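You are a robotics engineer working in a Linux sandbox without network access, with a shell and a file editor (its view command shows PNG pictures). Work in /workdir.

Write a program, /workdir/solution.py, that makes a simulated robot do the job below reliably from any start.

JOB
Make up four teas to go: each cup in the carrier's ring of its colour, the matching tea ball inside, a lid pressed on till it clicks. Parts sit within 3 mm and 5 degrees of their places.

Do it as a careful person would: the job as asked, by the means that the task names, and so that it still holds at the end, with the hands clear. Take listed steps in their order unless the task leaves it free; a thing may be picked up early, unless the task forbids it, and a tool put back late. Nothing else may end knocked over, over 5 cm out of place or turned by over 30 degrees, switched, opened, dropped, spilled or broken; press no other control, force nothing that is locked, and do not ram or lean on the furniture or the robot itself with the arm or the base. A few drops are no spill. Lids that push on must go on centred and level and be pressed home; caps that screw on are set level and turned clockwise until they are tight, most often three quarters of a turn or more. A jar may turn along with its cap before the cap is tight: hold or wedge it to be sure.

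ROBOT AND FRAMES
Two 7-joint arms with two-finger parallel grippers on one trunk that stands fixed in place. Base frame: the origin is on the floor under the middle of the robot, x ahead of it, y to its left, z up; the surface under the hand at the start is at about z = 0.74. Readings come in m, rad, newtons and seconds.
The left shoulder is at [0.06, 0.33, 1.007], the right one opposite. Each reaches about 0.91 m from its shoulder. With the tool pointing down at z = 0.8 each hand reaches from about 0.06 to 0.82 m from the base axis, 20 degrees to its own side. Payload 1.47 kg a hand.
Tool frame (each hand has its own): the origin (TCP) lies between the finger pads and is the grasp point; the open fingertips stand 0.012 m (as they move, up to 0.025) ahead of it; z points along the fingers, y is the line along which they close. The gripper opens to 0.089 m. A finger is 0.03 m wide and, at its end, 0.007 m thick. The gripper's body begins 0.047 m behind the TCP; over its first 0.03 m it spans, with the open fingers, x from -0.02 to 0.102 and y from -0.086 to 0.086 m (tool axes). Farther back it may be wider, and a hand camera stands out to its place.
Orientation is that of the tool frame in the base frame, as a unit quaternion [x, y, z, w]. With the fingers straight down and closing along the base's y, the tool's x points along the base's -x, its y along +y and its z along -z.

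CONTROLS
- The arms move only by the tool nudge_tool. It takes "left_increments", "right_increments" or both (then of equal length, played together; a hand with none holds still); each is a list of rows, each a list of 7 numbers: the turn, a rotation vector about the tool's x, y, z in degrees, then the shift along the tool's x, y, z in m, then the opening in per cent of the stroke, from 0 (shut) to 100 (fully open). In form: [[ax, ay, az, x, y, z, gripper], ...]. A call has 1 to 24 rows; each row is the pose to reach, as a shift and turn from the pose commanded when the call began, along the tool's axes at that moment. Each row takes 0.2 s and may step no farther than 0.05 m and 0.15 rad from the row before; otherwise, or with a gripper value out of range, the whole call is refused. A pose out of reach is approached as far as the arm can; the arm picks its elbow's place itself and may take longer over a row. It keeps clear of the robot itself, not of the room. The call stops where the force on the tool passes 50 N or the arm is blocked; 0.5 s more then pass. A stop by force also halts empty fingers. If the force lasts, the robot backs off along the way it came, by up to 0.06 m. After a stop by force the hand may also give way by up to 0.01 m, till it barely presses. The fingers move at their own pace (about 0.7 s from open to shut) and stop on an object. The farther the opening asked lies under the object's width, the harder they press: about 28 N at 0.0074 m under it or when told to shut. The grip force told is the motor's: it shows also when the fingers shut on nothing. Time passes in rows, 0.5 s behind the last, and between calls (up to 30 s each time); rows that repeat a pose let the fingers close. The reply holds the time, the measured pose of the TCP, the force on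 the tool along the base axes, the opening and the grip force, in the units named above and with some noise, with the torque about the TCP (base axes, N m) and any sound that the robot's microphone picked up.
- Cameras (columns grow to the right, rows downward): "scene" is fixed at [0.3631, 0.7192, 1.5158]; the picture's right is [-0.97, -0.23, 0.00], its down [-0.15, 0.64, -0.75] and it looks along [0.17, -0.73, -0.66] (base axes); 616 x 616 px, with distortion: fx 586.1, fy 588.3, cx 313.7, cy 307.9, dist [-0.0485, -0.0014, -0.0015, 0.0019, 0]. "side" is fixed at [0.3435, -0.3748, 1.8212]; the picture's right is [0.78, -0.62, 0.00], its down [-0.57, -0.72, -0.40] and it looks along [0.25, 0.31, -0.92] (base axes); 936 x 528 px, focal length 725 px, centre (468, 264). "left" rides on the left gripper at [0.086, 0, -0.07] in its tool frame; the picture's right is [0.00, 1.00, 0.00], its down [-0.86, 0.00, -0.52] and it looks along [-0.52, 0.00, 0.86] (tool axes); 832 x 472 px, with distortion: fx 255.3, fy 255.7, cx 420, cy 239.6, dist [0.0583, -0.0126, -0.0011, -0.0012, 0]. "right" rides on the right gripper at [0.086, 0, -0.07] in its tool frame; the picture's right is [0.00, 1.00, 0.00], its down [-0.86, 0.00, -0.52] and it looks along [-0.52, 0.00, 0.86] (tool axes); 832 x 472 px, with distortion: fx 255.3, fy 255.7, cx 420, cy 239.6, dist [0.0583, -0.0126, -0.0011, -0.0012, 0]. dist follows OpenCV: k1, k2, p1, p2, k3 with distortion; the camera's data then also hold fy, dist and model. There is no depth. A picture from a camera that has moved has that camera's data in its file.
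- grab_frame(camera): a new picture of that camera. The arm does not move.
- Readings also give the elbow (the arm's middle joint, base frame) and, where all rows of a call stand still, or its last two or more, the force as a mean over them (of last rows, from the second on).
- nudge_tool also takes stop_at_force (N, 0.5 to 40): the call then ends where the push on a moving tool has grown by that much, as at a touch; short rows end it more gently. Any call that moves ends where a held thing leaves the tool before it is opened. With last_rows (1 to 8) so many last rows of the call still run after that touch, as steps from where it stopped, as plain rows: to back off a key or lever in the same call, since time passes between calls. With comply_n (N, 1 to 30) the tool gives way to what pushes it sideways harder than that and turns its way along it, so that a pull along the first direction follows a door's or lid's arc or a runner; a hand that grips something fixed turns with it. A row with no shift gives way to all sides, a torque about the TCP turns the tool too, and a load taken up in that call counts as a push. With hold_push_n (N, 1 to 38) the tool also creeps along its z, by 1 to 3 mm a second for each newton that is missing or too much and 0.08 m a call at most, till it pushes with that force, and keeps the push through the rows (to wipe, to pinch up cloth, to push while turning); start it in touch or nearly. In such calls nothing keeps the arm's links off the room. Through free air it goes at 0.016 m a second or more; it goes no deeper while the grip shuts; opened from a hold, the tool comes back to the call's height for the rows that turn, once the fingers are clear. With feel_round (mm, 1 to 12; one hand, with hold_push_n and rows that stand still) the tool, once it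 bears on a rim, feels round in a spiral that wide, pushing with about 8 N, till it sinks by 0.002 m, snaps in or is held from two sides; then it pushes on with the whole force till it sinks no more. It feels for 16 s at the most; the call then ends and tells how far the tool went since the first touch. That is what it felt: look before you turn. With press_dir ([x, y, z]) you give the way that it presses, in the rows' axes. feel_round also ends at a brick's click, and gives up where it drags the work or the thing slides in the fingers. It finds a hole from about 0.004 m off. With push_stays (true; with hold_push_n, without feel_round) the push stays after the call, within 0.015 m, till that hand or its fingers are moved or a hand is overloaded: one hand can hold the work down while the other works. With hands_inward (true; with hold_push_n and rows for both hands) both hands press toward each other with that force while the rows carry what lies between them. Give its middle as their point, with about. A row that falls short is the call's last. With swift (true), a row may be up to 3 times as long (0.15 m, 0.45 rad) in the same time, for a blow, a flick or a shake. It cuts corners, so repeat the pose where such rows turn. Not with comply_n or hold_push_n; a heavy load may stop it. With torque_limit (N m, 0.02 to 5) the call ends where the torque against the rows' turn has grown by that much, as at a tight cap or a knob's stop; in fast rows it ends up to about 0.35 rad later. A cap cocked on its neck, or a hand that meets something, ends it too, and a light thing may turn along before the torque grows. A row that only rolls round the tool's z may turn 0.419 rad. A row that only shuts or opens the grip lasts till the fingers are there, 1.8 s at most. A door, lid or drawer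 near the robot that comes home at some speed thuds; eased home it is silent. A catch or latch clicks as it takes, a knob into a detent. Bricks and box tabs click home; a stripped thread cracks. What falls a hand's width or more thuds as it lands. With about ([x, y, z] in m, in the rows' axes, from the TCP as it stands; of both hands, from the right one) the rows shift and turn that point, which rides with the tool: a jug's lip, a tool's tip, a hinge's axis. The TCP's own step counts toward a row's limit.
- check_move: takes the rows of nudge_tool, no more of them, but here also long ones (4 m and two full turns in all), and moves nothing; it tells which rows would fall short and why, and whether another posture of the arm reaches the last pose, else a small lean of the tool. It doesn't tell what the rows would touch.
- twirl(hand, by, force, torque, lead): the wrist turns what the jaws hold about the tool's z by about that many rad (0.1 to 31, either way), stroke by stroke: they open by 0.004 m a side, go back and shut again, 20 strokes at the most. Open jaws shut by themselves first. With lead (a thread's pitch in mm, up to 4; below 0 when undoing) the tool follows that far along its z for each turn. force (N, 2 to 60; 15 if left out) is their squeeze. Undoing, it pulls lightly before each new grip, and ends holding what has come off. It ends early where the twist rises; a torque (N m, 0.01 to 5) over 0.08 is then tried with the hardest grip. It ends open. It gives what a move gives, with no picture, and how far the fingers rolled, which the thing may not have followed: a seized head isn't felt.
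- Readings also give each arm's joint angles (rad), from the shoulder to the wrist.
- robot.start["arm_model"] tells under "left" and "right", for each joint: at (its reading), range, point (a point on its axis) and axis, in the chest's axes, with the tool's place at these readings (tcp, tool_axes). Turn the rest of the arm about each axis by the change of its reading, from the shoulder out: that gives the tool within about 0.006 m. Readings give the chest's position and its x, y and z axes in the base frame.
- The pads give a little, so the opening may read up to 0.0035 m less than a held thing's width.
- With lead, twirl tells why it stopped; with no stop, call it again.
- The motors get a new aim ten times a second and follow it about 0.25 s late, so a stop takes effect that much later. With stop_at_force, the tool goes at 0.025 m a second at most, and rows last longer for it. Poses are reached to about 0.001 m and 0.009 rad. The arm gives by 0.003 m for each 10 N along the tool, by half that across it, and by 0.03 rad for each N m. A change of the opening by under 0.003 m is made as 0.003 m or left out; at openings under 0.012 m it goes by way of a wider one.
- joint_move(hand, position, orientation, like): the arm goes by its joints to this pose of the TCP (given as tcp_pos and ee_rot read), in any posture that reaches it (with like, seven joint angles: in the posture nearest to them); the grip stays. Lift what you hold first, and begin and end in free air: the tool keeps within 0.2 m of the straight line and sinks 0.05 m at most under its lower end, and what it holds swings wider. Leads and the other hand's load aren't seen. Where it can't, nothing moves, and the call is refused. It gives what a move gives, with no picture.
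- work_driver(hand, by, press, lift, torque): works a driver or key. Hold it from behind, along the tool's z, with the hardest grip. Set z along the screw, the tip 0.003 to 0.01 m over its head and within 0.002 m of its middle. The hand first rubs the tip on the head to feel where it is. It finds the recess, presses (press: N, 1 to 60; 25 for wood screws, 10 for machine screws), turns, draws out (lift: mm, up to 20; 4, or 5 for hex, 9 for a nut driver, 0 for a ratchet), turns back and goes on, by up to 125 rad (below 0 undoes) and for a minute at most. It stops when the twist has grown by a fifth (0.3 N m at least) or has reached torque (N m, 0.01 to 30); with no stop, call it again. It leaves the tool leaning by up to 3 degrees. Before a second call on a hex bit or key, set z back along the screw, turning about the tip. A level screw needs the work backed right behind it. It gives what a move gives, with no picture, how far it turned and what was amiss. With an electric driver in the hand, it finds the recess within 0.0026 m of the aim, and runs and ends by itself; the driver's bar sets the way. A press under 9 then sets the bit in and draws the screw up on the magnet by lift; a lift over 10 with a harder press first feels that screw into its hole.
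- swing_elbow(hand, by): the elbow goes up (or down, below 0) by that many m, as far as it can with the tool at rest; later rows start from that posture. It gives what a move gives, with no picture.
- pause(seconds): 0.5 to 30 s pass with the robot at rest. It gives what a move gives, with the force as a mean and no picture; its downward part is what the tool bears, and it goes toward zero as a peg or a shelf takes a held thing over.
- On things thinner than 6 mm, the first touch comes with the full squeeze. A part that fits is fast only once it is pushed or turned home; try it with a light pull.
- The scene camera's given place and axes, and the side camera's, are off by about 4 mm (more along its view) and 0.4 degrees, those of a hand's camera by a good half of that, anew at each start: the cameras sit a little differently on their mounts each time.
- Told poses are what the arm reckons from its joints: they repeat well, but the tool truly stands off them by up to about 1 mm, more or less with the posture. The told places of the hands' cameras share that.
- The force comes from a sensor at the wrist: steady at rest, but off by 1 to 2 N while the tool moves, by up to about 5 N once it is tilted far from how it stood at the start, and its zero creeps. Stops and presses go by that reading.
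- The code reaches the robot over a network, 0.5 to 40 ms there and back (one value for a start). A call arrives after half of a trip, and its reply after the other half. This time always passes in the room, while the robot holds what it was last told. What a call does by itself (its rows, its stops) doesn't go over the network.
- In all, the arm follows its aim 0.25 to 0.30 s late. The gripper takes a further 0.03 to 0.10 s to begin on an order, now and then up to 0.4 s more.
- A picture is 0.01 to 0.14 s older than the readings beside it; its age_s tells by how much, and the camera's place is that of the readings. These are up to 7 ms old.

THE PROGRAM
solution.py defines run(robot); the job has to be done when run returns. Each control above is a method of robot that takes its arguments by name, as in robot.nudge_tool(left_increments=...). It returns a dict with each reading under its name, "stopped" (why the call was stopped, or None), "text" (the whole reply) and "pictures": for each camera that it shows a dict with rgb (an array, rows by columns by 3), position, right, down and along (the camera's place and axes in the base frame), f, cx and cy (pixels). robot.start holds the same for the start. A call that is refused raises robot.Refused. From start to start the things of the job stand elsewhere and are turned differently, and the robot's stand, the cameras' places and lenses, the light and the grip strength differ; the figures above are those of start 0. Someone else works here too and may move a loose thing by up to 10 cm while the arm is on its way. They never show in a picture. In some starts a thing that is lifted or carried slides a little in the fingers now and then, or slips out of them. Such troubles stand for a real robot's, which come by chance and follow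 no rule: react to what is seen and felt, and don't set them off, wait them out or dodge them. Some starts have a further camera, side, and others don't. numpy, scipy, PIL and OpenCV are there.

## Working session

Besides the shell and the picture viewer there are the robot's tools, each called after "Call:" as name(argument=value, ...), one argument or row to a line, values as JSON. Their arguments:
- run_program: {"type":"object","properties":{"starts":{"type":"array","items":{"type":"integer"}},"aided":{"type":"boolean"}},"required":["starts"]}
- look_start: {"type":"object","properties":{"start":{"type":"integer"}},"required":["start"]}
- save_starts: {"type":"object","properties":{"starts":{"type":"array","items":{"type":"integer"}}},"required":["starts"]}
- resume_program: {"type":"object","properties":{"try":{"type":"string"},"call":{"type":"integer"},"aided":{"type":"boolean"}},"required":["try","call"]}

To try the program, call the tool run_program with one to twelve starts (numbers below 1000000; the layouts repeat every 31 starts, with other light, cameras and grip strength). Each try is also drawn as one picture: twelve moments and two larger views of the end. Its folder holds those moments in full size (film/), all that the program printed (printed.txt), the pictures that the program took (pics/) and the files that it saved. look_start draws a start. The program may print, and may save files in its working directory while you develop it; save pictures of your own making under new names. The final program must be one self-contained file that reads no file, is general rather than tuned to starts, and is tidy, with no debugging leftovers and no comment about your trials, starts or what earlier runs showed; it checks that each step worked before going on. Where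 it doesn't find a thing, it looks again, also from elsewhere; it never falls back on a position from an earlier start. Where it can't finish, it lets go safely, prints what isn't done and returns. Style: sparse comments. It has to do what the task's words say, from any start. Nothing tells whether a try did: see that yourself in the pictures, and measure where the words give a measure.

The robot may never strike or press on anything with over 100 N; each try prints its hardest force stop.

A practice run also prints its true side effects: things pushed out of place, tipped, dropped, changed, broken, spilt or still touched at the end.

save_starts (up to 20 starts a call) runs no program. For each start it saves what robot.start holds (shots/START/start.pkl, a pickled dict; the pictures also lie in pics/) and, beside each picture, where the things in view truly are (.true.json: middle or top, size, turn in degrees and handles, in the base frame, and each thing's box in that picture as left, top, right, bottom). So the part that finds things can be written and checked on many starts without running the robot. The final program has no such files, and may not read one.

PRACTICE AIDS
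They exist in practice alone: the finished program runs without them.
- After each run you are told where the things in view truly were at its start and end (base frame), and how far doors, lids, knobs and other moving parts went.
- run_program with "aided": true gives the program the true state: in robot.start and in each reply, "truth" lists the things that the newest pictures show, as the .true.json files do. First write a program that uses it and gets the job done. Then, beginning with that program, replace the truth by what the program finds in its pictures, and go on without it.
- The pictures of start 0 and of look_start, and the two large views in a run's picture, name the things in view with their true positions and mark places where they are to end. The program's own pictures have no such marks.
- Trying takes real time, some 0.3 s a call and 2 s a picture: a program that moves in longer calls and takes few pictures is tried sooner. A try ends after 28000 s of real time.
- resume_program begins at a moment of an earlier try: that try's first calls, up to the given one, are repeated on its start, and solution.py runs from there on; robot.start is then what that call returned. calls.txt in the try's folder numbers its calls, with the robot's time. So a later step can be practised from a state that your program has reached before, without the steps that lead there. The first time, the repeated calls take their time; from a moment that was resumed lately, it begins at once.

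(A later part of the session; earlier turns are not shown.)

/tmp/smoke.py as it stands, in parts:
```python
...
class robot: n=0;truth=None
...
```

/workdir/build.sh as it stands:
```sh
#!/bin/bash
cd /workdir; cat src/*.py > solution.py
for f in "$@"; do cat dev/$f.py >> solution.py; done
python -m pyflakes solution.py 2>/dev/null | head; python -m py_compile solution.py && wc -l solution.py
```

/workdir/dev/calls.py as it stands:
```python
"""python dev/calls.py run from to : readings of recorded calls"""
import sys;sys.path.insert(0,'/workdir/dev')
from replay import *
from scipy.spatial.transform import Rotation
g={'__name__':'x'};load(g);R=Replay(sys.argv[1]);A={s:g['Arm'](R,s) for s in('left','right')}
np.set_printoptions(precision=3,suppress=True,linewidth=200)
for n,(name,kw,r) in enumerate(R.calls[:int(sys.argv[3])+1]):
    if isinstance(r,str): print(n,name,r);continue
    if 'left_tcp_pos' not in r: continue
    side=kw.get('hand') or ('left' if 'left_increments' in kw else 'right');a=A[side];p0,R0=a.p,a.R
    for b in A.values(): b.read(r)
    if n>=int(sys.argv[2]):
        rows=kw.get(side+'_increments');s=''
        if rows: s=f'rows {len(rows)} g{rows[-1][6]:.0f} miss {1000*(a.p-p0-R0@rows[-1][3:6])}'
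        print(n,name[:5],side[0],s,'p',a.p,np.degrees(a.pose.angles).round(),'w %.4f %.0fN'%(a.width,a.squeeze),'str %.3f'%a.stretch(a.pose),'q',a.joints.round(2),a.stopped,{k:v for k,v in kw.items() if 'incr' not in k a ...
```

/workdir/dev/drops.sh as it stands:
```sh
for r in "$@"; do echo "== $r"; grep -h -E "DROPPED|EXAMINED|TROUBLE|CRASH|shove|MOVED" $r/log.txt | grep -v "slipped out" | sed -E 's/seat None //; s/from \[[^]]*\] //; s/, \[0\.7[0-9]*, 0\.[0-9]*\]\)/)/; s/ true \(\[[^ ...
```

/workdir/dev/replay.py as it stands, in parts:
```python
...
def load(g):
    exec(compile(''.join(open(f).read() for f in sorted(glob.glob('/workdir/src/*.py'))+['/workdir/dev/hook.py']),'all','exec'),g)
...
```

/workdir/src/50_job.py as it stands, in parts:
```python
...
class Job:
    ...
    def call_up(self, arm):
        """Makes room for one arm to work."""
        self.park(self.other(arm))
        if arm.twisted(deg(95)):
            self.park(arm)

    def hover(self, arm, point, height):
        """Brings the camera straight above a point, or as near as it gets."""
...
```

Call:
run_program(
  starts=[196,190],
  aided=true,
)

```text
start 196: the program ran to its end; ended at 638 s after 404 calls; force stops 0; side effects: none; picture: runs/030_start196/film.png
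truly, at the start (base frame, m): red cup middle [0.525, -0.256, 0.776], turned 75.0 degrees; red tea ball middle [0.33, 0.392, 0.754], turned -154.0 degrees; yellow cup middle [0.59, 0.268, 0.776], turned 177.0 degrees; yellow tea ball middle [0.76, -0.142, 0.754], turned -151.0 degrees; green cup middle [0.632, -0.37, 0.776], turned 150.0 degrees; green tea ball middle [0.441, 0.077, 0.754], turned 92.0 degrees; blue cup middle [0.466, 0.218, 0.776], turned -87.0 degrees; blue tea ball middle [0.839, -0.304, 0.754], turned -13.0 degrees; cup lid middle [0.479, 0.32, 0.751], turned -11.0 degrees; cup lid middle [0.316, -0.219, 0.751], turned -78.0 degrees; cup lid middle [0.866, 0.3, 0.751], turned -161.0 degrees; cup lid middle [0.61, -0.14, 0.751], turned 164.0 degrees; cup carrier middle [0.605, 0.05, 0.758], turned -90.0 degrees
truly, at the end (base frame, m): red cup middle [0.652, 0.099, 0.78], turned 103.0 degrees; red tea ball middle [0.653, 0.099, 0.763], turned -152.0 degrees; yellow cup middle [0.653, 0.0, 0.78], turned 155.0 degrees; yellow tea ball middle [0.653, 0.001, 0.763], turned -131.0 degrees; green cup middle [0.559, 0.098, 0.78], turned 165.0 degrees; green tea ball middle [0.558, 0.097, 0.763], turned 100.0 degrees; blue cup middle [0.558, 0.001, 0.78], turned -105.0 degrees; blue tea ball middle [0.557, 0.002, 0.763], turned -14.0 degrees; cup lid middle [0.558, 0.001, 0.821], turned -11.0 degrees; cup lid middle [0.559, 0.098, 0.821], turned -74.0 degrees; cup lid middle [0.653, 0.0, 0.821], turned -164.0 degrees; cup lid middle [0.652, 0.099, 0.821], turned 169.0 degrees
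red ball: the red ball slipped out
yellow ball: the yellow ball slipped out
yellow lid: the lid slipped out

start 190: the program ran to its end; ended at 615 s after 416 calls; force stops 0; side effects: none; picture: runs/030_start190/film.png
truly, at the start (base frame, m): red cup middle [0.341, 0.078, 0.776], turned 154.0 degrees; red tea ball middle [0.761, 0.307, 0.754], turned 143.0 degrees; yellow cup middle [0.441, 0.333, 0.776], turned 91.0 degrees; yellow tea ball middle [0.586, 0.0, 0.754], turned -179.0 degrees; green cup middle [0.295, -0.074, 0.776], turned -72.0 degrees; green tea ball middle [0.581, 0.286, 0.754], turned -168.0 degrees; blue cup middle [0.656, 0.562, 0.776], turned -11.0 degrees; blue tea ball middle [0.764, 0.005, 0.754], turned 93.0 degrees; cup lid middle [0.538, 0.446, 0.751], turned 73.0 degrees; cup lid middle [0.617, -0.103, 0.751], turned -94.0 degrees; cup lid middle [0.688, 0.43, 0.751], turned 14.0 degrees; cup lid middle [0.75, -0.147, 0.751], turned -98.0 degrees; cup carrier middle [0.605, 0.15, 0.758], turned -90.0 degrees
truly, at the end (base frame, m): red cup middle [0.654, 0.198, 0.78], turned 170.0 degrees; red tea ball middle [0.655, 0.198, 0.763], turned 148.0 degrees; yellow cup middle [0.653, 0.102, 0.78], turned 56.0 degrees; yellow tea ball middle [0.653, 0.101, 0.763], turned 177.0 degrees; green cup middle [0.557, 0.197, 0.78], turned -57.0 degrees; green tea ball middle [0.557, 0.196, 0.763], turned -148.0 degrees; blue cup middle [0.558, 0.102, 0.78], turned -72.0 degrees; blue tea ball middle [0.558, 0.102, 0.763], turned 86.0 degrees; cup lid middle [0.654, 0.198, 0.821], turned 63.0 degrees; cup lid middle [0.653, 0.102, 0.821], turned -92.0 degrees; cup lid middle [0.557, 0.197, 0.821], turned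 83.0 degrees; cup lid middle [0.558, 0.102, 0.821], turned -121.0 degrees; cup carrier middle [0.605, 0.15, 0.758], turned -90.0 degrees
red cup: the red cup slipped out
red lid: the lid slipped out
green lid: the lid slipped out
```

```bash
cd /workdir && bash dev/drops.sh runs/030_start196 runs/030_start190; grep -n reposture runs/030_start196/log.txt; python dev/calls.py runs/030_start196 168 176 | cut -c1-200
```

```text
== runs/030_start196
DROPPED red ball (gap 0.032) -> ([0.571, 0.179, 0.752], 102)
 EX #125 True red ball mid [0.571 0.181 0.751] lean 103 az -43 true 102)
 EX #143 True red ball mid [0.743 0.258 0.75 ] lean 102 az -80 true 102)
 EX #161 True red ball mid [0.558 0.436 0.754] lean 0 az 0 true 0)
DROPPED yellow ball (gap 0.041) -> ([0.725, -0.093, 0.754], 0)
 EX #206 True yellow ball mid [ 0.725 -0.093 0.754] lean 0 az 0 true 0)
DROPPED lid (gap 0.053) -> ([0.481, 0.173, 0.751], 0)
 EX #327 True lid mid [0.481 0.175 0.751] lean 0 az 0 true 0)
== runs/030_start190
DROPPED red cup (gap 0.039) -> ([0.454, 0.123, 0.776], 0)
 EX #65 True red cup mid [0.455 0.122 0.776] lean 0 az 0 true 0)
 MOVED/UNSEEN
DROPPED lid (gap 0.012) -> ([0.664, 0.267, 0.771], 42)
 EX #256 True lid mid [0.665 0.266 0.77 ] lean 41 az 90 true 42)
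DROPPED lid (gap 0.006) -> ([0.648, 0.041, 0.774], 53)
 EX #324 True lid mid [0.649 0.04 0.773] lean 53 az -90 true 53)
 EX #342 True lid mid [0.563 0.369 0.751] lean 0 az 0 true 0)
 EX #384 True lid mid [0.413 0.043 0.751] lean 0 az 0 true 0)
1:  reposture right [ 2.225 -0.377 -2.279  1.452 -0.286  1.445  0.183]
62:  reposture left [-2.447 -0.609  1.806  1.44   0.592  1.543 -0.375]
169 nudge l rows 3 g0 miss [0.1 0.  0.2] p [0.557 0.435 0.789] [192.   4.   0.] w 0.0075 28N str 0.416 q [-0.21  0.36  0.    2.16 -0.    0.56  0.01] None 
170 nudge l rows 3 g0 miss [ 0.3  0.6 -0.4] p [0.558 0.435 0.809] [192.   4.   0.] w 0.0075 28N str 0.418 q [-0.21  0.32  0.    2.15 -0.    0.6   0.  ] None 
171 nudge l rows 17 g0 miss [-0.273 -0.545 -0.501] p [0.652 0.099 0.876] [189.   4.  -0.] w 0.0075 28N str 0.557 q [ 0.27  0.61  0.15  1.48 -0.14  1.01  0.62] None 
173 nudge l rows 2 g0 miss [-0.292  0.401  0.529] p [0.652 0.099 0.873] [189.   4.   0.] w 0.0075 28N str 0.555 q [ 0.27  0.61  0.15  1.49 -0.15  0.99  0.62] None 
174 nudge l rows 8 g0 miss [ 0.407 -0.597 -0.271] p [0.653 0.098 0.809] [189.   4.   0.] w 0.0075 28N str 0.548 q [ 0.28  0.7   0.14  1.53 -0.16  0.86  0.64] None {'stop_at_force': 2.5}
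175 nudge l rows 2 g0 miss [-0.093  0.903 -0.171] p [0.652 0.099 0.807] [189.   4.   0.] w 0.0075 28N str 0.547 q [ 0.27  0.7   0.14  1.54 -0.16  0.86  0.63] None 
176 nudge l rows 2 g0 miss [ 0.107 -0.197 -0.171] p [0.652 0.098 0.807] [189.   4.  -0.] w 0.0075 28N str 0.545 q [ 0.28  0.7   0.13  1.55 -0.16  0.84  0.64] None 
```

```bash
cd /workdir && sed -n '169,173p' runs/029_start196/calls.txt | cut -c1-150; python - <<'E'
import pickle
s=pickle.load(open('/workdir/runs/029_start196/rec.pkl','rb'))[2]
open('/workdir/dev/unstick.py','w').write(f'''

def run(robot):
    robot.start.setdefault("arm_model",{s["arm_model"]!r})
    robot.start.setdefault("chest position",{s["chest position"]!r});robot.start.setdefault("chest axes",{s["chest axes"]!r})
    job=Job(robot);a=job.arms[0];print(a.p,a.joints)
    job.call_up(a);print(a.p,a.joints)
    job.hover(a,np.array([0.64,0.25]),0.25);print(a.p,a.joints)
''')
E
./build.sh unstick
```

```text
169 282.9 s nudge_tool
170 285.1 s nudge_tool
171 287.3 s nudge_tool
172 288.5 s nudge_tool
173 289.7 s nudge_tool
1734 solution.py
```

Call:
resume_program(
  try="029_start196",
  call=170,
)

```text
start 196: the program ran to its end; ended at 298 s after 4 calls; force stops 0; side effects: none; picture: runs/031_start196/film.png
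truly, at the start (base frame, m): red cup middle [0.525, -0.256, 0.776], turned 75.0 degrees; red tea ball middle [0.33, 0.392, 0.754], turned -154.0 degrees; yellow cup middle [0.59, 0.268, 0.776], turned 177.0 degrees; yellow tea ball middle [0.76, -0.142, 0.754], turned -151.0 degrees; green cup middle [0.632, -0.37, 0.776], turned 150.0 degrees; green tea ball middle [0.441, 0.077, 0.754], turned 92.0 degrees; blue cup middle [0.466, 0.218, 0.776], turned -87.0 degrees; blue tea ball middle [0.839, -0.304, 0.754], turned -13.0 degrees; cup lid middle [0.479, 0.32, 0.751], turned -11.0 degrees; cup lid middle [0.316, -0.219, 0.751], turned -78.0 degrees; cup lid middle [0.866, 0.3, 0.751], turned -161.0 degrees; cup lid middle [0.61, -0.14, 0.751], turned 164.0 degrees; cup carrier middle [0.605, 0.05, 0.758], turned -90.0 degrees
truly, at the end (base frame, m): red cup middle [0.653, 0.098, 0.78], turned 87.0 degrees; red tea ball middle [0.646, 0.246, 0.754], turned -62.0 degrees; yellow cup middle [0.652, 0.002, 0.78], turned 140.0 degrees; yellow tea ball middle [0.76, -0.142, 0.754], turned -151.0 degrees; green cup middle [0.557, 0.098, 0.78], turned 162.0 degrees; green tea ball middle [0.441, 0.077, 0.754], turned 92.0 degrees; blue cup middle [0.557, 0.001, 0.78], turned -105.0 degrees; blue tea ball middle [0.839, -0.304, 0.754], turned -13.0 degrees; cup lid middle [0.479, 0.32, 0.751], turned -11.0 degrees; cup lid middle [0.316, -0.219, 0.751], turned -78.0 degrees; cup lid middle [0.866, 0.3, 0.751], turned -161.0 degrees; cup lid middle [0.61, -0.14, 0.751], turned 164.0 degrees; cup carrier middle [0.605, 0.05, 0.758], turned -90.0 degrees
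[0.6429 0.2508 0.8702] [-0.11   0.457  0.511  1.922  1.904 -0.393 -1.808]
[0.6001 0.4601 1.0503] [-0.194  0.272 -0.052  1.457  0.016  1.414 -0.012]
[0.5811 0.2393 0.8964] [ 0.091  0.113  0.108  2.22  -0.255  0.531  0.579]
```

```bash
cd /workdir && ./build.sh hook && cat dev/rep.py dev/stats.py | head -60; python -c "print([(s,s%31) for s in list(range(201,206))+list(range(217,224))])"
```

```text
1809 solution.py
"""short report on runs made with the hook"""
import sys,re,os
for d in sys.argv[1:]:
    L=open(d+'/log.txt').read().splitlines();out=[];fetch=0;offs={}
    for l in L:
        if l.startswith('FETCH'):fetch+=1;cur=l.split()[1:3]
        if re.search('EXAMINED|DROPPED|TROUBLE|CRASH|MOVED|FAILED|NOT GAUGED|calib False|Error',l): out.append(' '.join(cur if fetch else [])+':'+l.strip()[:170])
        if l.startswith('RECENTRE'): out.append(l)
        if 'spot [' in l: out.append(l.strip()[:100])
    n=lambda k:sum(k in l for l in L)
    print(d,'fetch',fetch,'search',n(' search '),'reposture',n('reposture'),'wrong',n(' !')+n(' ?'),L[-1][:70],'|',open(d+'/printed.txt').read().strip()[:300])
    for o in out: print('     ',o)
import sys,re,numpy as np
S={};E={};R=[]
for d in sys.argv[1:]:
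    kind=None
    for l in open(d+'/log.txt'):
        if l.startswith('FETCH'): kind,col=l.split()[1:3];first=True;mode='f';before=None
        if l.startswith('RECENTRE'): kind,col=l.split()[1:3];mode='r';seq=[];R.append((d[-7:],kind,col,seq))
        m=re.search(r'plan .* (left|right) (\w+) tilt (\d+)',l)
        if m: side,tilt=m[1],int(m[3])
        if ' inspect ' in l:
            o={k:np.array([float(a),float(b)]) for k,a,b in re.findall(r'(\w+) off\[(\S+) (\S+?)\]',l)}
            for k,a,b in re.findall(r'(\w+) off\[[^\]]*\] err\[(\S+) (\S+?)\]',l):E.setdefault(k,[]).append((float(a),float(b)))
            if mode=='f' and first and kind in o:
                first=False;v=o[kind]-(o['cup'] if kind=='ball' and 'cup' in o else 0);S.setdefault(kind,[]).append((v[0],v[1]*(1 if side=='left' else -1),tilt))
            if mode=='r':seq.append({k:v.tolist() for k,v in o.items()})
for k,x in S.items():
    x=np.array(x);r=np.hypot(x[:,0],x[:,1]);print(k,len(x),'mean',x[:,:2].mean(0).round(2),'sd',x[:,:2].std(0).round(2),'>1.7:',(r>1.7).sum(),'max',r.max().round(1))
for k,x in E.items(): x=np.array(x);print('measure err',k,x.mean(0).round(2),x.std(0).round(2),np.hypot(*x.T).max().round(1))
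if len(R)<25:
    for r in R:print(*r)
[(201, 15), (202, 16), (203, 17), (204, 18), (205, 19), (217, 0), (218, 1), (219, 2), (220, 3), (221, 4), (222, 5), (223, 6)]
```

Call:
run_program(
  starts=[201,202,203,204,205,217,218,219,220,221,222,223],
)

```text
start 201: the program ran to its end; ended at 464 s after 319 calls; force stops 0; side effects: none; picture: runs/032_start201/film.png
truly, at the start (base frame, m): red cup middle [0.547, -0.209, 0.776], turned 31.0 degrees; red tea ball middle [0.367, 0.143, 0.754], turned 18.0 degrees; yellow cup middle [0.376, 0.064, 0.776], turned -112.0 degrees; yellow tea ball middle [0.554, -0.288, 0.754], turned 99.0 degrees; green cup middle [0.401, -0.037, 0.776], turned 118.0 degrees; green tea ball middle [0.47, 0.241, 0.754], turned -156.0 degrees; blue cup middle [0.76, 0.042, 0.776], turned -16.0 degrees; blue tea ball middle [0.423, -0.455, 0.754], turned -168.0 degrees; cup lid middle [0.467, 0.125, 0.751], turned 179.0 degrees; cup lid middle [0.59, -0.443, 0.751], turned -85.0 degrees; cup lid middle [0.685, 0.253, 0.751], turned 9.0 degrees; cup lid middle [0.743, -0.239, 0.751], turned -76.0 degrees; cup carrier middle [0.605, -0.05, 0.758], turned -90.0 degrees
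truly, at the end (base frame, m): red cup middle [0.654, -0.002, 0.78], turned 32.0 degrees; red tea ball middle [0.654, -0.003, 0.763], turned 20.0 degrees; yellow cup middle [0.654, -0.099, 0.78], turned -112.0 degrees; yellow tea ball middle [0.654, -0.098, 0.763], turned 101.0 degrees; green cup middle [0.557, -0.004, 0.78], turned 112.0 degrees; green tea ball middle [0.556, -0.004, 0.763], turned -162.0 degrees; blue cup middle [0.559, -0.099, 0.78], turned -35.0 degrees; blue tea ball middle [0.558, -0.1, 0.763], turned -157.0 degrees; cup lid middle [0.654, -0.002, 0.821], turned 177.0 degrees; cup lid middle [0.559, -0.099, 0.821], turned -78.0 degrees; cup lid middle [0.557, -0.004, 0.821], turned -2.0 degrees; cup lid middle [0.654, -0.099, 0.821], turned -75.0 degrees
blue cup: the blue cup slipped out

start 202: the program ran to its end; ended at 475 s after 328 calls; force stops 0; side effects: none; picture: runs/032_start202/film.png
truly, at the start (base frame, m): red cup middle [0.683, -0.238, 0.776], turned 76.0 degrees; red tea ball middle [0.728, 0.235, 0.754], turned -122.0 degrees; yellow cup middle [0.932, 0.261, 0.776], turned 121.0 degrees; yellow tea ball middle [0.764, -0.156, 0.754], turned -91.0 degrees; green cup middle [0.804, -0.024, 0.776], turned -86.0 degrees; green tea ball middle [0.709, 0.172, 0.754], turned -58.0 degrees; blue cup middle [0.383, 0.065, 0.776], turned -2.0 degrees; blue tea ball middle [0.482, -0.177, 0.754], turned 4.0 degrees; cup lid middle [0.609, 0.268, 0.751], turned -84.0 degrees; cup lid middle [0.382, -0.166, 0.751], turned -43.0 degrees; cup lid middle [0.551, 0.41, 0.751], turned 36.0 degrees; cup lid middle [0.726, -0.375, 0.751], turned 151.0 degrees; cup carrier middle [0.655, 0.0, 0.758], turned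 -90.0 degrees
truly, at the end (base frame, m): red cup middle [0.703, 0.048, 0.78], turned 80.0 degrees; red tea ball middle [0.703, 0.048, 0.763], turned -122.0 degrees; yellow cup middle [0.703, -0.048, 0.78], turned 81.0 degrees; yellow tea ball middle [0.703, -0.048, 0.763], turned -100.0 degrees; green cup middle [0.607, 0.048, 0.78], turned -85.0 degrees; green tea ball middle [0.608, 0.048, 0.763], turned -57.0 degrees; blue cup middle [0.607, -0.048, 0.78], turned 3.0 degrees; blue tea ball middle [0.608, -0.049, 0.763], turned 9.0 degrees; cup lid middle [0.703, 0.048, 0.821], turned -87.0 degrees; cup lid middle [0.607, 0.048, 0.821], turned -35.0 degrees; cup lid middle [0.607, -0.048, 0.821], turned 22.0 degrees; cup lid middle [0.703, -0.048, 0.821], turned 164.0 degrees

start 203: the program ran to its end; ended at 409 s after 281 calls; force stops 0; side effects: none; picture: runs/032_start203/film.png
truly, at the start (base frame, m): red cup middle [0.794, -0.358, 0.776], turned 102.0 degrees; red tea ball middle [0.554, 0.082, 0.754], turned 130.0 degrees; yellow cup middle [0.578, 0.25, 0.776], turned -156.0 degrees; yellow tea ball middle [0.44, -0.159, 0.754], turned 29.0 degrees; green cup middle [0.607, -0.275, 0.776], turned -143.0 degrees; green tea ball middle [0.417, 0.02, 0.754], turned -22.0 degrees; blue cup middle [0.726, 0.139, 0.776], turned 68.0 degrees; blue tea ball middle [0.743, -0.165, 0.754], turned -46.0 degrees; cup lid middle [0.384, 0.161, 0.751], turned -179.0 degrees; cup lid middle [0.56, -0.389, 0.751], turned 40.0 degrees; cup lid middle [0.859, 0.269, 0.751], turned 118.0 degrees; cup lid middle [0.452, -0.302, 0.751], turned 179.0 degrees; cup carrier middle [0.605, -0.05, 0.758], turned -90.0 degrees
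truly, at the end (base frame, m): red cup middle [0.653, -0.002, 0.78], turned 103.0 degrees; red tea ball middle [0.654, -0.002, 0.763], turned 105.0 degrees; yellow cup middle [0.653, -0.097, 0.78], turned 178.0 degrees; yellow tea ball middle [0.654, -0.097, 0.763], turned 27.0 degrees; green cup middle [0.557, -0.002, 0.78], turned -131.0 degrees; green tea ball middle [0.557, -0.002, 0.763], turned -14.0 degrees; blue cup middle [0.558, -0.099, 0.78], turned 43.0 degrees; blue tea ball middle [0.559, -0.098, 0.763], turned -53.0 degrees; cup lid middle [0.653, -0.002, 0.821], turned 179.0 degrees; cup lid middle [0.557, -0.002, 0.821], turned 49.0 degrees; cup lid middle [0.558, -0.099, 0.821], turned 105.0 degrees; cup lid middle [0.653, -0.097, 0.821], turned -179.0 degrees

start 204: the program ran to its end; ended at 430 s after 291 calls; force stops 0; side effects: none; picture: runs/032_start204/film.png
truly, at the start (base frame, m): red cup middle [0.598, -0.125, 0.776], turned 65.0 degrees; red tea ball middle [0.627, 0.243, 0.754], turned 54.0 degrees; yellow cup middle [0.408, 0.34, 0.776], turned 22.0 degrees; yellow tea ball middle [0.705, -0.135, 0.754], turned 175.0 degrees; green cup middle [0.728, -0.316, 0.776], turned 42.0 degrees; green tea ball middle [0.555, 0.187, 0.754], turned -69.0 degrees; blue cup middle [0.409, 0.183, 0.776], turned 127.0 degrees; blue tea ball middle [0.443, -0.065, 0.754], turned -149.0 degrees; cup lid middle [0.556, 0.387, 0.751], turned -16.0 degrees; cup lid middle [0.549, -0.231, 0.751], turned -88.0 degrees; cup lid middle [0.729, 0.369, 0.751], turned 57.0 degrees; cup lid middle [0.617, -0.361, 0.751], turned -168.0 degrees; cup carrier middle [0.605, 0.05, 0.758], turned -90.0 degrees
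truly, at the end (base frame, m): red cup middle [0.653, 0.097, 0.78], turned 69.0 degrees; red tea ball middle [0.653, 0.097, 0.763], turned 57.0 degrees; yellow cup middle [0.653, 0.002, 0.78], turned -23.0 degrees; yellow tea ball middle [0.653, 0.002, 0.763], turned 174.0 degrees; green cup middle [0.556, 0.098, 0.78], turned 51.0 degrees; green tea ball middle [0.556, 0.097, 0.763], turned -50.0 degrees; blue cup middle [0.558, 0.001, 0.78], turned 117.0 degrees; cup lid middle [0.556, 0.098, 0.821], turned -18.0 degrees; cup lid middle [0.653, 0.002, 0.821], turned -85.0 degrees; cup lid middle [0.653, 0.097, 0.821], turned 46.0 degrees; cup lid middle [0.558, 0.001, 0.821], turned -161.0 degrees

start 205: the program ran to its end; ended at 470 s after 300 calls; force stops 0; side effects: none; picture: runs/032_start205/film.png
truly, at the start (base frame, m): red cup middle [0.405, 0.063, 0.776], turned -46.0 degrees; red tea ball middle [0.511, 0.147, 0.754], turned 18.0 degrees; yellow cup middle [0.7, 0.224, 0.776], turned 18.0 degrees; yellow tea ball middle [0.758, -0.111, 0.754], turned -139.0 degrees; green cup middle [0.643, -0.249, 0.776], turned 83.0 degrees; green tea ball middle [0.679, 0.318, 0.754], turned -120.0 degrees; blue cup middle [0.53, 0.248, 0.776], turned 19.0 degrees; blue tea ball middle [0.563, -0.341, 0.754], turned 71.0 degrees; cup lid middle [0.346, 0.283, 0.751], turned 131.0 degrees; cup lid middle [0.357, -0.103, 0.751], turned -73.0 degrees; cup lid middle [0.681, 0.427, 0.751], turned 22.0 degrees; cup lid middle [0.37, -0.285, 0.751], turned 140.0 degrees; cup carrier middle [0.605, 0.0, 0.758], turned -90.0 degrees
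truly, at the end (base frame, m): red cup middle [0.653, 0.048, 0.78], turned -48.0 degrees; red tea ball middle [0.654, 0.048, 0.763], turned 12.0 degrees; yellow cup middle [0.654, -0.048, 0.78], turned -21.0 degrees; yellow tea ball middle [0.654, -0.048, 0.763], turned -146.0 degrees; green cup middle [0.557, 0.047, 0.78], turned 98.0 degrees; green tea ball middle [0.556, 0.046, 0.763], turned -132.0 degrees; blue cup middle [0.557, -0.047, 0.78], turned -7.0 degrees; blue tea ball middle [0.557, -0.047, 0.763], turned 72.0 degrees; cup lid middle [0.557, -0.047, 0.821], turned 127.0 degrees; cup lid middle [0.653, 0.048, 0.821], turned -73.0 degrees; cup lid middle [0.557, 0.047, 0.821], turned 12.0 degrees; cup lid middle [0.654, -0.048, 0.821], turned 143.0 degrees
green lid: the lid slipped out

start 217: the program ran to its end; ended at 497 s after 340 calls; force stops 0; side effects: none; picture: runs/032_start217/film.png
truly, at the start (base frame, m): red cup middle [0.669, -0.268, 0.776], turned -21.0 degrees; red tea ball middle [0.44, 0.237, 0.754], turned -98.0 degrees; yellow cup middle [0.478, -0.023, 0.776], turned -119.0 degrees; yellow tea ball middle [0.81, -0.438, 0.754], turned 157.0 degrees; green cup middle [0.833, -0.097, 0.776], turned -167.0 degrees; green tea ball middle [0.355, 0.208, 0.754], turned 143.0 degrees; blue cup middle [0.449, 0.141, 0.776], turned -112.0 degrees; blue tea ball middle [0.415, -0.172, 0.754], turned -81.0 degrees; cup lid middle [0.754, 0.339, 0.751], turned 12.0 degrees; cup lid middle [0.54, -0.338, 0.751], turned -71.0 degrees; cup lid middle [0.562, 0.111, 0.751], turned -91.0 degrees; cup lid middle [0.663, -0.392, 0.751], turned -99.0 degrees; cup carrier middle [0.655, -0.05, 0.758], turned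 -90.0 degrees
truly, at the end (base frame, m): red cup middle [0.704, -0.003, 0.78], turned -23.0 degrees; red tea ball middle [0.705, -0.003, 0.763], turned -82.0 degrees; yellow cup middle [0.706, -0.101, 0.78], turned -122.0 degrees; yellow tea ball middle [0.706, -0.101, 0.763], turned 165.0 degrees; green cup middle [0.608, -0.002, 0.78], turned -165.0 degrees; green tea ball middle [0.608, -0.003, 0.763], turned 131.0 degrees; blue cup middle [0.609, -0.1, 0.78], turned -125.0 degrees; blue tea ball middle [0.61, -0.099, 0.763], turned -84.0 degrees; cup lid middle [0.609, -0.1, 0.821], turned 1.0 degrees; cup lid middle [0.706, -0.101, 0.821], turned -65.0 degrees; cup lid middle [0.704, -0.003, 0.821], turned -94.0 degrees; cup lid middle [0.608, -0.002, 0.821], turned -93.0 degrees
green lid: the lid slipped out

start 218: the program ran to its end; ended at 437 s after 298 calls; force stops 0; side effects: none; picture: runs/032_start218/film.png
truly, at the start (base frame, m): red cup middle [0.406, -0.098, 0.776], turned 79.0 degrees; red tea ball middle [0.644, 0.164, 0.754], turned -23.0 degrees; yellow cup middle [0.741, 0.271, 0.776], turned 56.0 degrees; yellow tea ball middle [0.772, -0.244, 0.754], turned 59.0 degrees; green cup middle [0.512, -0.282, 0.776], turned -4.0 degrees; green tea ball middle [0.802, 0.045, 0.754], turned -40.0 degrees; blue cup middle [0.446, 0.023, 0.776], turned 164.0 degrees; blue tea ball middle [0.7, -0.341, 0.754], turned 75.0 degrees; cup lid middle [0.757, 0.172, 0.751], turned -96.0 degrees; cup lid middle [0.623, -0.431, 0.751], turned -119.0 degrees; cup lid middle [0.485, 0.198, 0.751], turned 56.0 degrees; cup lid middle [0.822, -0.092, 0.751], turned -76.0 degrees; cup carrier middle [0.655, 0.0, 0.758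], turned -90.0 degrees
truly, at the end (base frame, m): red cup middle [0.703, 0.049, 0.78], turned 91.0 degrees; red tea ball middle [0.702, 0.047, 0.763], turned -31.0 degrees; yellow cup middle [0.704, -0.048, 0.78], turned 61.0 degrees; yellow tea ball middle [0.704, -0.047, 0.763], turned 61.0 degrees; green cup middle [0.607, 0.049, 0.78], turned 9.0 degrees; green tea ball middle [0.608, 0.048, 0.763], turned -31.0 degrees; blue cup middle [0.607, -0.047, 0.78], turned 167.0 degrees; blue tea ball middle [0.607, -0.046, 0.763], turned 88.0 degrees; cup lid middle [0.703, 0.049, 0.821], turned -92.0 degrees; cup lid middle [0.607, -0.047, 0.821], turned -112.0 degrees; cup lid middle [0.607, 0.049, 0.821], turned 46.0 degrees; cup lid middle [0.704, -0.048, 0.821], turned -76.0 degrees

start 219: the program ran to its end; ended at 445 s after 304 calls; force stops 0; side effects: none; picture: runs/032_start219/film.png
truly, at the start (base frame, m): red cup middle [0.449, -0.049, 0.776], turned -131.0 degrees; red tea ball middle [0.386, 0.212, 0.754], turned -83.0 degrees; yellow cup middle [0.613, 0.5, 0.776], turned -170.0 degrees; yellow tea ball middle [0.58, -0.116, 0.754], turned 143.0 degrees; green cup middle [0.68, -0.282, 0.776], turned 82.0 degrees; green tea ball middle [0.414, 0.423, 0.754], turned -96.0 degrees; blue cup middle [0.664, 0.304, 0.776], turned -77.0 degrees; blue tea ball middle [0.563, -0.178, 0.754], turned -6.0 degrees; cup lid middle [0.528, 0.604, 0.751], turned 61.0 degrees; cup lid middle [0.441, 0.091, 0.751], turned -157.0 degrees; cup lid middle [0.872, 0.465, 0.751], turned -147.0 degrees; cup lid middle [0.748, -0.056, 0.751], turned 114.0 degrees; cup carrier middle [0.655, 0.15, 0.758], turned -90.0 degrees
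truly, at the end (base frame, m): red cup middle [0.704, 0.198, 0.78], turned -121.0 degrees; yellow cup middle [0.702, 0.101, 0.78], turned 139.0 degrees; yellow tea ball middle [0.701, 0.102, 0.763], turned 149.0 degrees; green cup middle [0.608, 0.199, 0.78], turned 115.0 degrees; green tea ball middle [0.608, 0.198, 0.763], turned -110.0 degrees; blue cup middle [0.607, 0.101, 0.78], turned -111.0 degrees; blue tea ball middle [0.608, 0.1, 0.763], turned 2.0 degrees; cup lid middle [0.607, 0.101, 0.821], turned 38.0 degrees; cup lid middle [0.702, 0.101, 0.821], turned -159.0 degrees; cup lid middle [0.608, 0.199, 0.821], turned -154.0 degrees; cup lid middle [0.704, 0.198, 0.821], turned 114.0 degrees; cup carrier middle [0.655, 0.15, 0.758], turned -90.0 degrees

start 220: the program ran to its end; ended at 489 s after 321 calls; force stops 0; side effects: none; picture: runs/032_start220/film.png
truly, at the start (base frame, m): red cup middle [0.408, -0.272, 0.776], turned 82.0 degrees; red tea ball middle [0.569, 0.374, 0.754], turned 90.0 degrees; yellow cup middle [0.359, 0.027, 0.776], turned 131.0 degrees; yellow tea ball middle [0.903, -0.183, 0.754], turned 47.0 degrees; green cup middle [0.556, -0.235, 0.776], turned -102.0 degrees; green tea ball middle [0.631, 0.382, 0.754], turned 118.0 degrees; blue cup middle [0.45, 0.392, 0.776], turned 22.0 degrees; blue tea ball middle [0.551, -0.39, 0.754], turned 38.0 degrees; cup lid middle [0.444, 0.129, 0.751], turned 106.0 degrees; cup lid middle [0.777, -0.386, 0.751], turned -11.0 degrees; cup lid middle [0.593, 0.243, 0.751], turned 97.0 degrees; cup lid middle [0.676, -0.244, 0.751], turned 130.0 degrees; cup carrier middle [0.605, 0.0, 0.758], turned -90.0 degrees
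truly, at the end (base frame, m): red cup middle [0.654, 0.047, 0.78], turned 89.0 degrees; red tea ball middle [0.654, 0.047, 0.763], turned 88.0 degrees; yellow cup middle [0.653, -0.047, 0.78], turned 121.0 degrees; yellow tea ball middle [0.654, -0.047, 0.763], turned 12.0 degrees; green cup middle [0.556, 0.049, 0.78], turned -91.0 degrees; green tea ball middle [0.556, 0.049, 0.763], turned 112.0 degrees; blue cup middle [0.557, -0.048, 0.78], turned -27.0 degrees; blue tea ball middle [0.557, -0.047, 0.763], turned 43.0 degrees; cup lid middle [0.653, -0.047, 0.821], turned 96.0 degrees; cup lid middle [0.556, 0.049, 0.821], turned 0.0 degrees; cup lid middle [0.654, 0.047, 0.821], turned 96.0 degrees; cup lid middle [0.557, -0.048, 0.821], turned 138.0 degrees
yellow lid: the lid slipped out

start 221: the program ran to its end; ended at 490 s after 320 calls; force stops 0; side effects: none; picture: runs/032_start221/film.png
truly, at the start (base frame, m): red cup middle [0.341, 0.078, 0.776], turned 154.0 degrees; red tea ball middle [0.761, 0.307, 0.754], turned 143.0 degrees; yellow cup middle [0.441, 0.333, 0.776], turned 91.0 degrees; yellow tea ball middle [0.586, 0.0, 0.754], turned -179.0 degrees; green cup middle [0.295, -0.074, 0.776], turned -72.0 degrees; green tea ball middle [0.581, 0.286, 0.754], turned -168.0 degrees; blue cup middle [0.656, 0.562, 0.776], turned -11.0 degrees; blue tea ball middle [0.764, 0.005, 0.754], turned 93.0 degrees; cup lid middle [0.538, 0.446, 0.751], turned 73.0 degrees; cup lid middle [0.617, -0.103, 0.751], turned -94.0 degrees; cup lid middle [0.688, 0.43, 0.751], turned 14.0 degrees; cup lid middle [0.75, -0.147, 0.751], turned -98.0 degrees; cup carrier middle [0.605, 0.15, 0.758], turned -90.0 degrees
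truly, at the end (base frame, m): red cup middle [0.652, 0.197, 0.78], turned 140.0 degrees; red tea ball middle [0.652, 0.196, 0.763], turned 143.0 degrees; yellow cup middle [0.653, 0.102, 0.78], turned 55.0 degrees; yellow tea ball middle [0.654, 0.102, 0.763], turned 162.0 degrees; green cup middle [0.557, 0.198, 0.78], turned -58.0 degrees; green tea ball middle [0.557, 0.197, 0.763], turned -150.0 degrees; blue cup middle [0.557, 0.102, 0.78], turned -73.0 degrees; blue tea ball middle [0.559, 0.103, 0.763], turned 79.0 degrees; cup lid middle [0.557, 0.198, 0.821], turned 60.0 degrees; cup lid middle [0.557, 0.102, 0.821], turned -91.0 degrees; cup lid middle [0.652, 0.197, 0.821], turned 7.0 degrees; cup lid middle [0.653, 0.102, 0.821], turned -78.0 degrees; cup carrier middle [0.605, 0.15, 0.758], turned -90.0 degrees
yellow lid: the lid slipped out

start 222: the program ran to its end; ended at 436 s after 289 calls; force stops 0; side effects: none; picture: runs/032_start222/film.png
truly, at the start (base frame, m): red cup middle [0.698, 0.169, 0.776], turned -68.0 degrees; red tea ball middle [0.582, 0.15, 0.754], turned -107.0 degrees; yellow cup middle [0.372, 0.359, 0.776], turned 124.0 degrees; yellow tea ball middle [0.731, -0.227, 0.754], turned 33.0 degrees; green cup middle [0.744, -0.152, 0.776], turned 107.0 degrees; green tea ball middle [0.532, 0.151, 0.754], turned 39.0 degrees; blue cup middle [0.556, 0.298, 0.776], turned -52.0 degrees; blue tea ball middle [0.694, -0.38, 0.754], turned -160.0 degrees; cup lid middle [0.717, 0.316, 0.751], turned -60.0 degrees; cup lid middle [0.623, -0.269, 0.751], turned 97.0 degrees; cup lid middle [0.482, 0.455, 0.751], turned 56.0 degrees; cup lid middle [0.627, -0.463, 0.751], turned 126.0 degrees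; cup carrier middle [0.605, 0.0, 0.758], turned -90.0 degrees
truly, at the end (base frame, m): red cup middle [0.654, 0.048, 0.78], turned -64.0 degrees; red tea ball middle [0.655, 0.048, 0.763], turned -114.0 degrees; yellow cup middle [0.654, -0.048, 0.78], turned 72.0 degrees; yellow tea ball middle [0.654, -0.047, 0.763], turned 35.0 degrees; green cup middle [0.559, 0.048, 0.78], turned 114.0 degrees; green tea ball middle [0.559, 0.047, 0.763], turned 34.0 degrees; blue cup middle [0.558, -0.049, 0.78], turned -87.0 degrees; blue tea ball middle [0.558, -0.048, 0.763], turned -158.0 degrees; cup lid middle [0.654, 0.048, 0.821], turned -74.0 degrees; cup lid middle [0.654, -0.048, 0.821], turned 101.0 degrees; cup lid middle [0.559, 0.048, 0.821], turned 40.0 degrees; cup lid middle [0.558, -0.049, 0.821], turned 137.0 degrees

start 223: the program ran to its end; ended at 414 s after 289 calls; force stops 0; side effects: none; picture: runs/032_start223/film.png
truly, at the start (base frame, m): red cup middle [0.609, -0.176, 0.776], turned 59.0 degrees; red tea ball middle [0.529, 0.076, 0.754], turned 90.0 degrees; yellow cup middle [0.741, 0.385, 0.776], turned -124.0 degrees; yellow tea ball middle [0.568, 0.023, 0.754], turned -125.0 degrees; green cup middle [0.733, -0.142, 0.776], turned -160.0 degrees; green tea ball middle [0.542, 0.121, 0.754], turned 91.0 degrees; blue cup middle [0.75, 0.508, 0.776], turned -66.0 degrees; blue tea ball middle [0.81, -0.356, 0.754], turned 11.0 degrees; cup lid middle [0.627, 0.271, 0.751], turned -16.0 degrees; cup lid middle [0.661, -0.292, 0.751], turned 9.0 degrees; cup lid middle [0.822, 0.27, 0.751], turned -52.0 degrees; cup lid middle [0.884, -0.261, 0.751], turned 101.0 degrees; cup carrier middle [0.705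, 0.05, 0.758], turned -90.0 degrees
truly, at the end (base frame, m): red cup middle [0.754, 0.098, 0.78], turned 52.0 degrees; red tea ball middle [0.753, 0.098, 0.763], turned 140.0 degrees; yellow cup middle [0.752, 0.002, 0.78], turned -159.0 degrees; yellow tea ball middle [0.752, 0.003, 0.763], turned -130.0 degrees; green cup middle [0.657, 0.098, 0.78], turned -159.0 degrees; green tea ball middle [0.657, 0.097, 0.763], turned 91.0 degrees; blue cup middle [0.657, 0.003, 0.78], turned -78.0 degrees; blue tea ball middle [0.657, 0.004, 0.763], turned 20.0 degrees; cup lid middle [0.657, 0.098, 0.821], turned -16.0 degrees; cup lid middle [0.657, 0.003, 0.821], turned 20.0 degrees; cup lid middle [0.754, 0.098, 0.821], turned -54.0 degrees; cup lid middle [0.752, 0.002, 0.821], turned 110.0 degrees
```

```bash
cd /workdir; python dev/rep.py runs/032_* | cut -c1-170; python dev/stats.py runs/032_* | head -6; tail -22 runs/032_start217/log.txt | cut -c1-170
```

```text
runs/032_start201 fetch 13 search 0 reposture 1 wrong 0 END calls 319 robot s 464 real s 922 cpu 26 | blue cup: the blue cup slipped out
      cup blue:TROUBLE the blue cup slipped out call 87
      cup blue:EXAMINED #99 True blue cup mid [0.76  0.051 0.776] lean 0 az 0 seat None true None
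      RECENTRE cup blue call 116
      RECENTRE lid green call 270
      RECENTRE cup blue call 284
      RECENTRE lid red call 310
      RECENTRE lid yellow call 312
      RECENTRE lid green call 314
      RECENTRE lid blue call 316
runs/032_start202 fetch 13 search 0 reposture 1 wrong 0 END calls 328 robot s 475 real s 895 cpu 26 | 
      plan yellow cup [0.93  0.262] left rim tilt 50>50 cost 3.10 spot [0.74 0.31 0.74]
      RECENTRE cup yellow call 146
      RECENTRE ball yellow call 158
      RECENTRE lid yellow call 253
      RECENTRE lid red call 308
      RECENTRE lid yellow call 310
      RECENTRE lid green call 313
      RECENTRE lid blue call 324
runs/032_start203 fetch 12 search 0 reposture 1 wrong 0 END calls 281 robot s 409 real s 853 cpu 26 | 
      RECENTRE cup red call 115
      RECENTRE lid red call 271
      RECENTRE lid yellow call 274
      RECENTRE lid green call 276
      RECENTRE lid blue call 278
runs/032_start204 fetch 13 search 0 reposture 1 wrong 0 END calls 291 robot s 430 real s 820 cpu 26 | 
      ball green:MOVED/UNSEEN
      RECENTRE ball green call 159
      RECENTRE lid red call 281
      RECENTRE lid yellow call 284
      RECENTRE lid green call 286
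      RECENTRE lid blue call 288
runs/032_start205 fetch 13 search 0 reposture 2 wrong 0 END calls 300 robot s 470 real s 922 cpu 31 | green lid: the lid slipped out
      lid green:TROUBLE the lid slipped out call 219
      lid green:EXAMINED #231 True lid mid [0.392 0.236 0.751] lean 0 az 0 seat None true None
      RECENTRE lid blue call 277
      RECENTRE lid red call 287
      RECENTRE lid yellow call 290
      RECENTRE lid green call 293
      RECENTRE lid blue call 296
runs/032_start217 fetch 13 search 1 reposture 1 wrong 0 END calls 340 robot s 497 real s 972 cpu 32 | green lid: the lid slipped out
      RECENTRE cup red call 47
      RECENTRE cup red call 129
      RECENTRE ball red call 142
      RECENTRE cup yellow call 172
      RECENTRE cup green call 174
      RECENTRE cup blue call 176
      RECENTRE cup red call 178
      lid green:TROUBLE the lid slipped out call 272
      lid green:EXAMINED #284 True lid mid [0.753 0.34  0.751] lean 0 az 0 seat None true None
      RECENTRE lid red call 330
      RECENTRE lid yellow call 333
      RECENTRE lid green call 335
      RECENTRE lid blue call 337
runs/032_start218 fetch 13 search 0 reposture 1 wrong 0 END calls 298 robot s 438 real s 906 cpu 28 | 
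      plan green ball [0.802 0.046] left body tilt 25>25 cost 3.70 spot [0.65 0.16 0.74]
      RECENTRE lid green call 250
      RECENTRE lid red call 285
      RECENTRE lid yellow call 288
      RECENTRE lid green call 291
      RECENTRE lid blue call 294
runs/032_start219 fetch 14 search 5 reposture 0 wrong 0 END calls 304 robot s 445 real s 864 cpu 26 | 
      cup red:MOVED/UNSEEN
      RECENTRE cup green call 162
      plan lid [0.873 0.465] left boss tilt 32>32 cost 2.42 spot [0.74 0.43 0.74]
      RECENTRE lid red call 295
      RECENTRE lid yellow call 297
      RECENTRE lid green call 299
      RECENTRE lid blue call 301
runs/032_start220 fetch 15 search 0 reposture 3 wrong 0 END calls 321 robot s 489 real s 952 cpu 36 | yellow lid: the lid slipped out
      plan yellow ball [ 0.904 -0.182] right body tilt 45>45 cost 5.99 spot [ 0.68 -0.35  0.74]
      lid yellow:MOVED/UNSEEN
      lid yellow:TROUBLE the lid slipped out call 221
      lid yellow:EXAMINED #233 True lid mid [ 0.595 -0.279  0.751] lean 0 az 0 seat None true None
      RECENTRE lid blue call 298
      RECENTRE lid red call 308
      RECENTRE lid yellow call 311
      RECENTRE lid green call 314
      RECENTRE lid blue call 317
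runs/032_start221 fetch 15 search 7 reposture 2 wrong 0 END calls 320 robot s 490 real s 1017 cpu 51 | yellow lid: the lid slipped out
      cup red:MOVED/UNSEEN
      cup red:#55 bring_over l n=445 car held(NOT GAUGED) foot[-0.1 -0.0 73.9] lev[-0.1  0.1]
      plan blue ball [0.764 0.004] left body tilt 25>25 cost 2.30 spot [ 0.56 -0.02  0.74]
      lid yellow:TROUBLE the lid slipped out call 228
      lid yellow:EXAMINED #240 True lid mid [ 0.622 -0.101  0.751] lean 0 az 0 seat None true None
      RECENTRE lid red call 310
      RECENTRE lid yellow call 313
      RECENTRE lid green call 315
      RECENTRE lid blue call 317
runs/032_start222 fetch 12 search 0 reposture 2 wrong 0 END calls 289 robot s 436 real s 811 cpu 24 | 
      RECENTRE cup green call 80
      RECENTRE lid green call 251
      RECENTRE lid red call 276
      RECENTRE lid yellow call 279
      RECENTRE lid green call 282
      RECENTRE lid blue call 285
runs/032_start223 fetch 13 search 0 reposture 0 wrong 0 END calls 289 robot s 414 real s 802 cpu 29 | 
      RECENTRE cup red call 42
      plan lid [ 0.884 -0.261] right boss tilt 32>32 cost 3.17 spot [ 0.74 -0.23  0.74]
      RECENTRE lid red call 279
      RECENTRE lid yellow call 282
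      RECENTRE lid green call 284
      RECENTRE lid blue call 286
cup 48 mean [0.05 0.04] sd [0.7  0.72] >1.7: 4 max 2.0
ball 48 mean [ 0.13 -0.33] sd [0.61 0.64] >1.7: 2 max 2.0
lid 48 mean [ 0.15 -0.3 ] sd [0.82 0.72] >1.7: 5 max 2.2
    #289 approach r n=444
    #293 bring_over r n=444 car held foot[0.6 0.6 35.4] lev[-0.3  0.9] lid off[-1.7 0.3]
    #296 set_down r n=444 car held foot[0.4 1.0 35.5] lev[-0.5  1.1] lid off[-1.7 0.3]
    pressed True ['snap'] [0.9 0.4 6.5] -0.6 0.2 -1.4
    #307 inspect r n=444 car lid off[-0.9 0.9]
FETCH lid blue call 307 t=450
  plan lid [0.753 0.34 ] left boss tilt 5>5 cost 0.57 spot None
    #310 approach l n=444
    #312 approach l n=444
    #316 bring_over l n=444 car held foot[-2.1 -0.1 36.5] lev[ 4.6 -0.1] lid off[1.7 -0.5]
    #319 set_down l n=444 car held foot[-2.2 0.1 36.5] lev[ 4.4 -0.1] lid off[1.7 -0.5]
    pressed True ['snap'] [ 0.9 -0.2  7.1] -0.2 0.3 1.3
    #330 inspect l n=444 car lid off[0.5 -0.4]
RECENTRE lid red call 330
    #333 inspect r n=444 car lid off[-1.5 0.6]
RECENTRE lid yellow call 333
    #335 inspect r n=444 car lid off[1.2 -0.4]
RECENTRE lid green call 335
    #337 inspect r n=444 car lid off[-0.9 1.0]
RECENTRE lid blue call 337
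    #339 inspect r n=444 car lid off[0.7 -0.2]
END calls 340 robot s 497 real s 972 cpu 32
```

```bash
cd /workdir && for x in "201 82 87" "205 214 219" "217 267 272" "220 216 221" "221 223 228"; do set -- $x; echo "== $1"; python dev/calls.py runs/032_start$1 $2 $3 | sed -E 's/str [0-9.]+ q \[[^]]*\]//' | cut -c1-200; done; sed -n '/call 129/,/call 178/p' runs/032_start217/log.txt | cut -c1-160
```

```text
== 201
82 nudge l rows 2 g90 miss [0.536 0.378 0.029] p [0.761 0.043 0.852] [158.  15.  -0.] w 0.0800 0N  None 
83 nudge l rows 5 g90 miss [ 0.136 -0.422  0.329] p [0.761 0.043 0.812] [158.  15.   0.] w 0.0800 0N  None {'stop_at_force': 4}
85 nudge l rows 3 g57 miss [0.  0.  1.4] p [0.761 0.043 0.814] [158.  15.   0.] w 0.0547 9N  None 
86 nudge l rows 3 g57 miss [-0.5 -0.1 -1.9] p [0.76  0.043 0.832] [158.  15.   0.] w 0.0547 8N  None 
87 nudge l rows 15 g57 miss [179.434 122.976  40.1  ] p [0.736 0.027 0.902] [155.  15.   0.] w 0.0508 0N  stopped in row 5 (left hand): the held thing left the tool; the commanded pose is now the meas
== 205
215 nudge l rows 4 g74 miss [-0.256  0.027 -0.413] p [0.345 0.284 0.774] [171.  -0.   0.] w 0.0659 0N  None {'stop_at_force': 4}
217 nudge l rows 3 g44 miss [0.3 0.1 0.8] p [0.346 0.284 0.774] [171.  -0.   0.] w 0.0421 8N  None 
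218 nudge l rows 3 g44 miss [-0.2 -0.  -0.4] p [0.345 0.284 0.794] [171.  -0.   0.] w 0.0421 8N  None 
219 nudge l rows 16 g44 miss [-125.003  140.603    0.601] p [0.433 0.189 0.867] [169.  -0.   0.] w 0.0382 0N  stopped in row 8 (left hand): the held thing left the tool; the commanded pose is now the 
== 217
267 nudge l rows 9 g74 miss [-0.093 -0.281 -0.213] p [0.752 0.339 0.814] [181.  -0.   0.] w 0.0661 0N  None 
269 nudge l rows 4 g74 miss [-0.569  0.276 -0.013] p [0.752 0.339 0.774] [181.   0.  -0.] w 0.0661 0N  None {'stop_at_force': 4}
271 nudge l rows 3 g44 miss [ 0.4 -0.2  1.3] p [0.752 0.339 0.775] [181.   0.  -0.] w 0.0415 8N  None 
272 nudge l rows 3 g44 miss [ 0.   0.6 -1.1] p [0.752 0.339 0.794] [181.   0.  -0.] w 0.0435 1N  None 
== 220
216 nudge r rows 6 g74 miss [ 0.794  0.649 -0.413] p [ 0.597 -0.276  0.814] [186.  -0.   0.] w 0.0660 0N  None 
218 nudge r rows 4 g74 miss [-0.274 -0.444  0.087] p [ 0.596 -0.277  0.774] [186.  -0.  -0.] w 0.0660 0N  None {'stop_at_force': 4}
220 nudge r rows 3 g44 miss [-0.1  0.4  0.5] p [ 0.596 -0.277  0.775] [186.  -0.  -0.] w 0.0420 8N  None 
221 nudge r rows 3 g44 miss [ 0.2 -0.2  0.4] p [ 0.596 -0.277  0.795] [186.   0.  -0.] w 0.0436 0N  None 
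== 221
223 nudge l rows 10 g74 miss [-0.631 -0.383  1.024] p [ 0.616 -0.105  0.816] [142.   5.  -0.] w 0.0668 0N  None 
225 nudge l rows 5 g74 miss [0.595 0.094 1.024] p [ 0.616 -0.103  0.776] [142.   5.   0.] w 0.0668 0N  None {'stop_at_force': 4}
227 nudge l rows 3 g44 miss [-0.2 -0.2 -0.1] p [ 0.616 -0.104  0.776] [142.   5.   0.] w 0.0416 8N  None 
228 nudge l rows 3 g44 miss [-0.2 -0.4 -0.9] p [ 0.616 -0.104  0.795] [142.   5.   0.] w 0.0388 0N  stopped in row 3 (left hand): the held thing left the tool; the commanded pose is now the measured o
RECENTRE cup red call 129
    #132 inspect r n=444 car cup off[0.2 -2.3] ball off[-0.1 -2.9]
  plan red cup [ 0.706 -0.007] right rim tilt 8>8 cost 0.53 spot None
    #142 inspect r n=444 car cup off[-0.7 1.4] ball off[-0.4 -0.5]
RECENTRE ball red call 142
    #144 inspect r n=444 car cup off[-0.8 1.5] ball off[-0.4 -0.4]
  plan red ball [ 0.706 -0.005] right knob tilt 4>4 cost 1.43 spot None
    #154 inspect r n=444 car cup off[-0.7 1.5] ball off[-0.2 1.7]
FETCH ball yellow call 154 t=237
  plan yellow ball [ 0.811 -0.44 ] right knob tilt 10>10 cost 1.80 spot None
    #156 approach r n=444
    #158 approach r n=444
    #162 bring_over r n=444 car held foot[-8.5 0.4 49.2] lev[10.  0.]
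    #172 inspect r n=444 car cup off[1.6 -0.3] ball off[1.3 -0.9]
RECENTRE cup yellow call 172
    #174 inspect r n=444 car cup off[1.7 -0.3] ball off[1.3 -1.0]
RECENTRE cup green call 174
    #176 inspect r n=444 car cup off[-0.4 -0.4]
RECENTRE cup blue call 176
    #178 inspect r n=444 car cup off[1.5 -0.2]
RECENTRE cup red call 178
```

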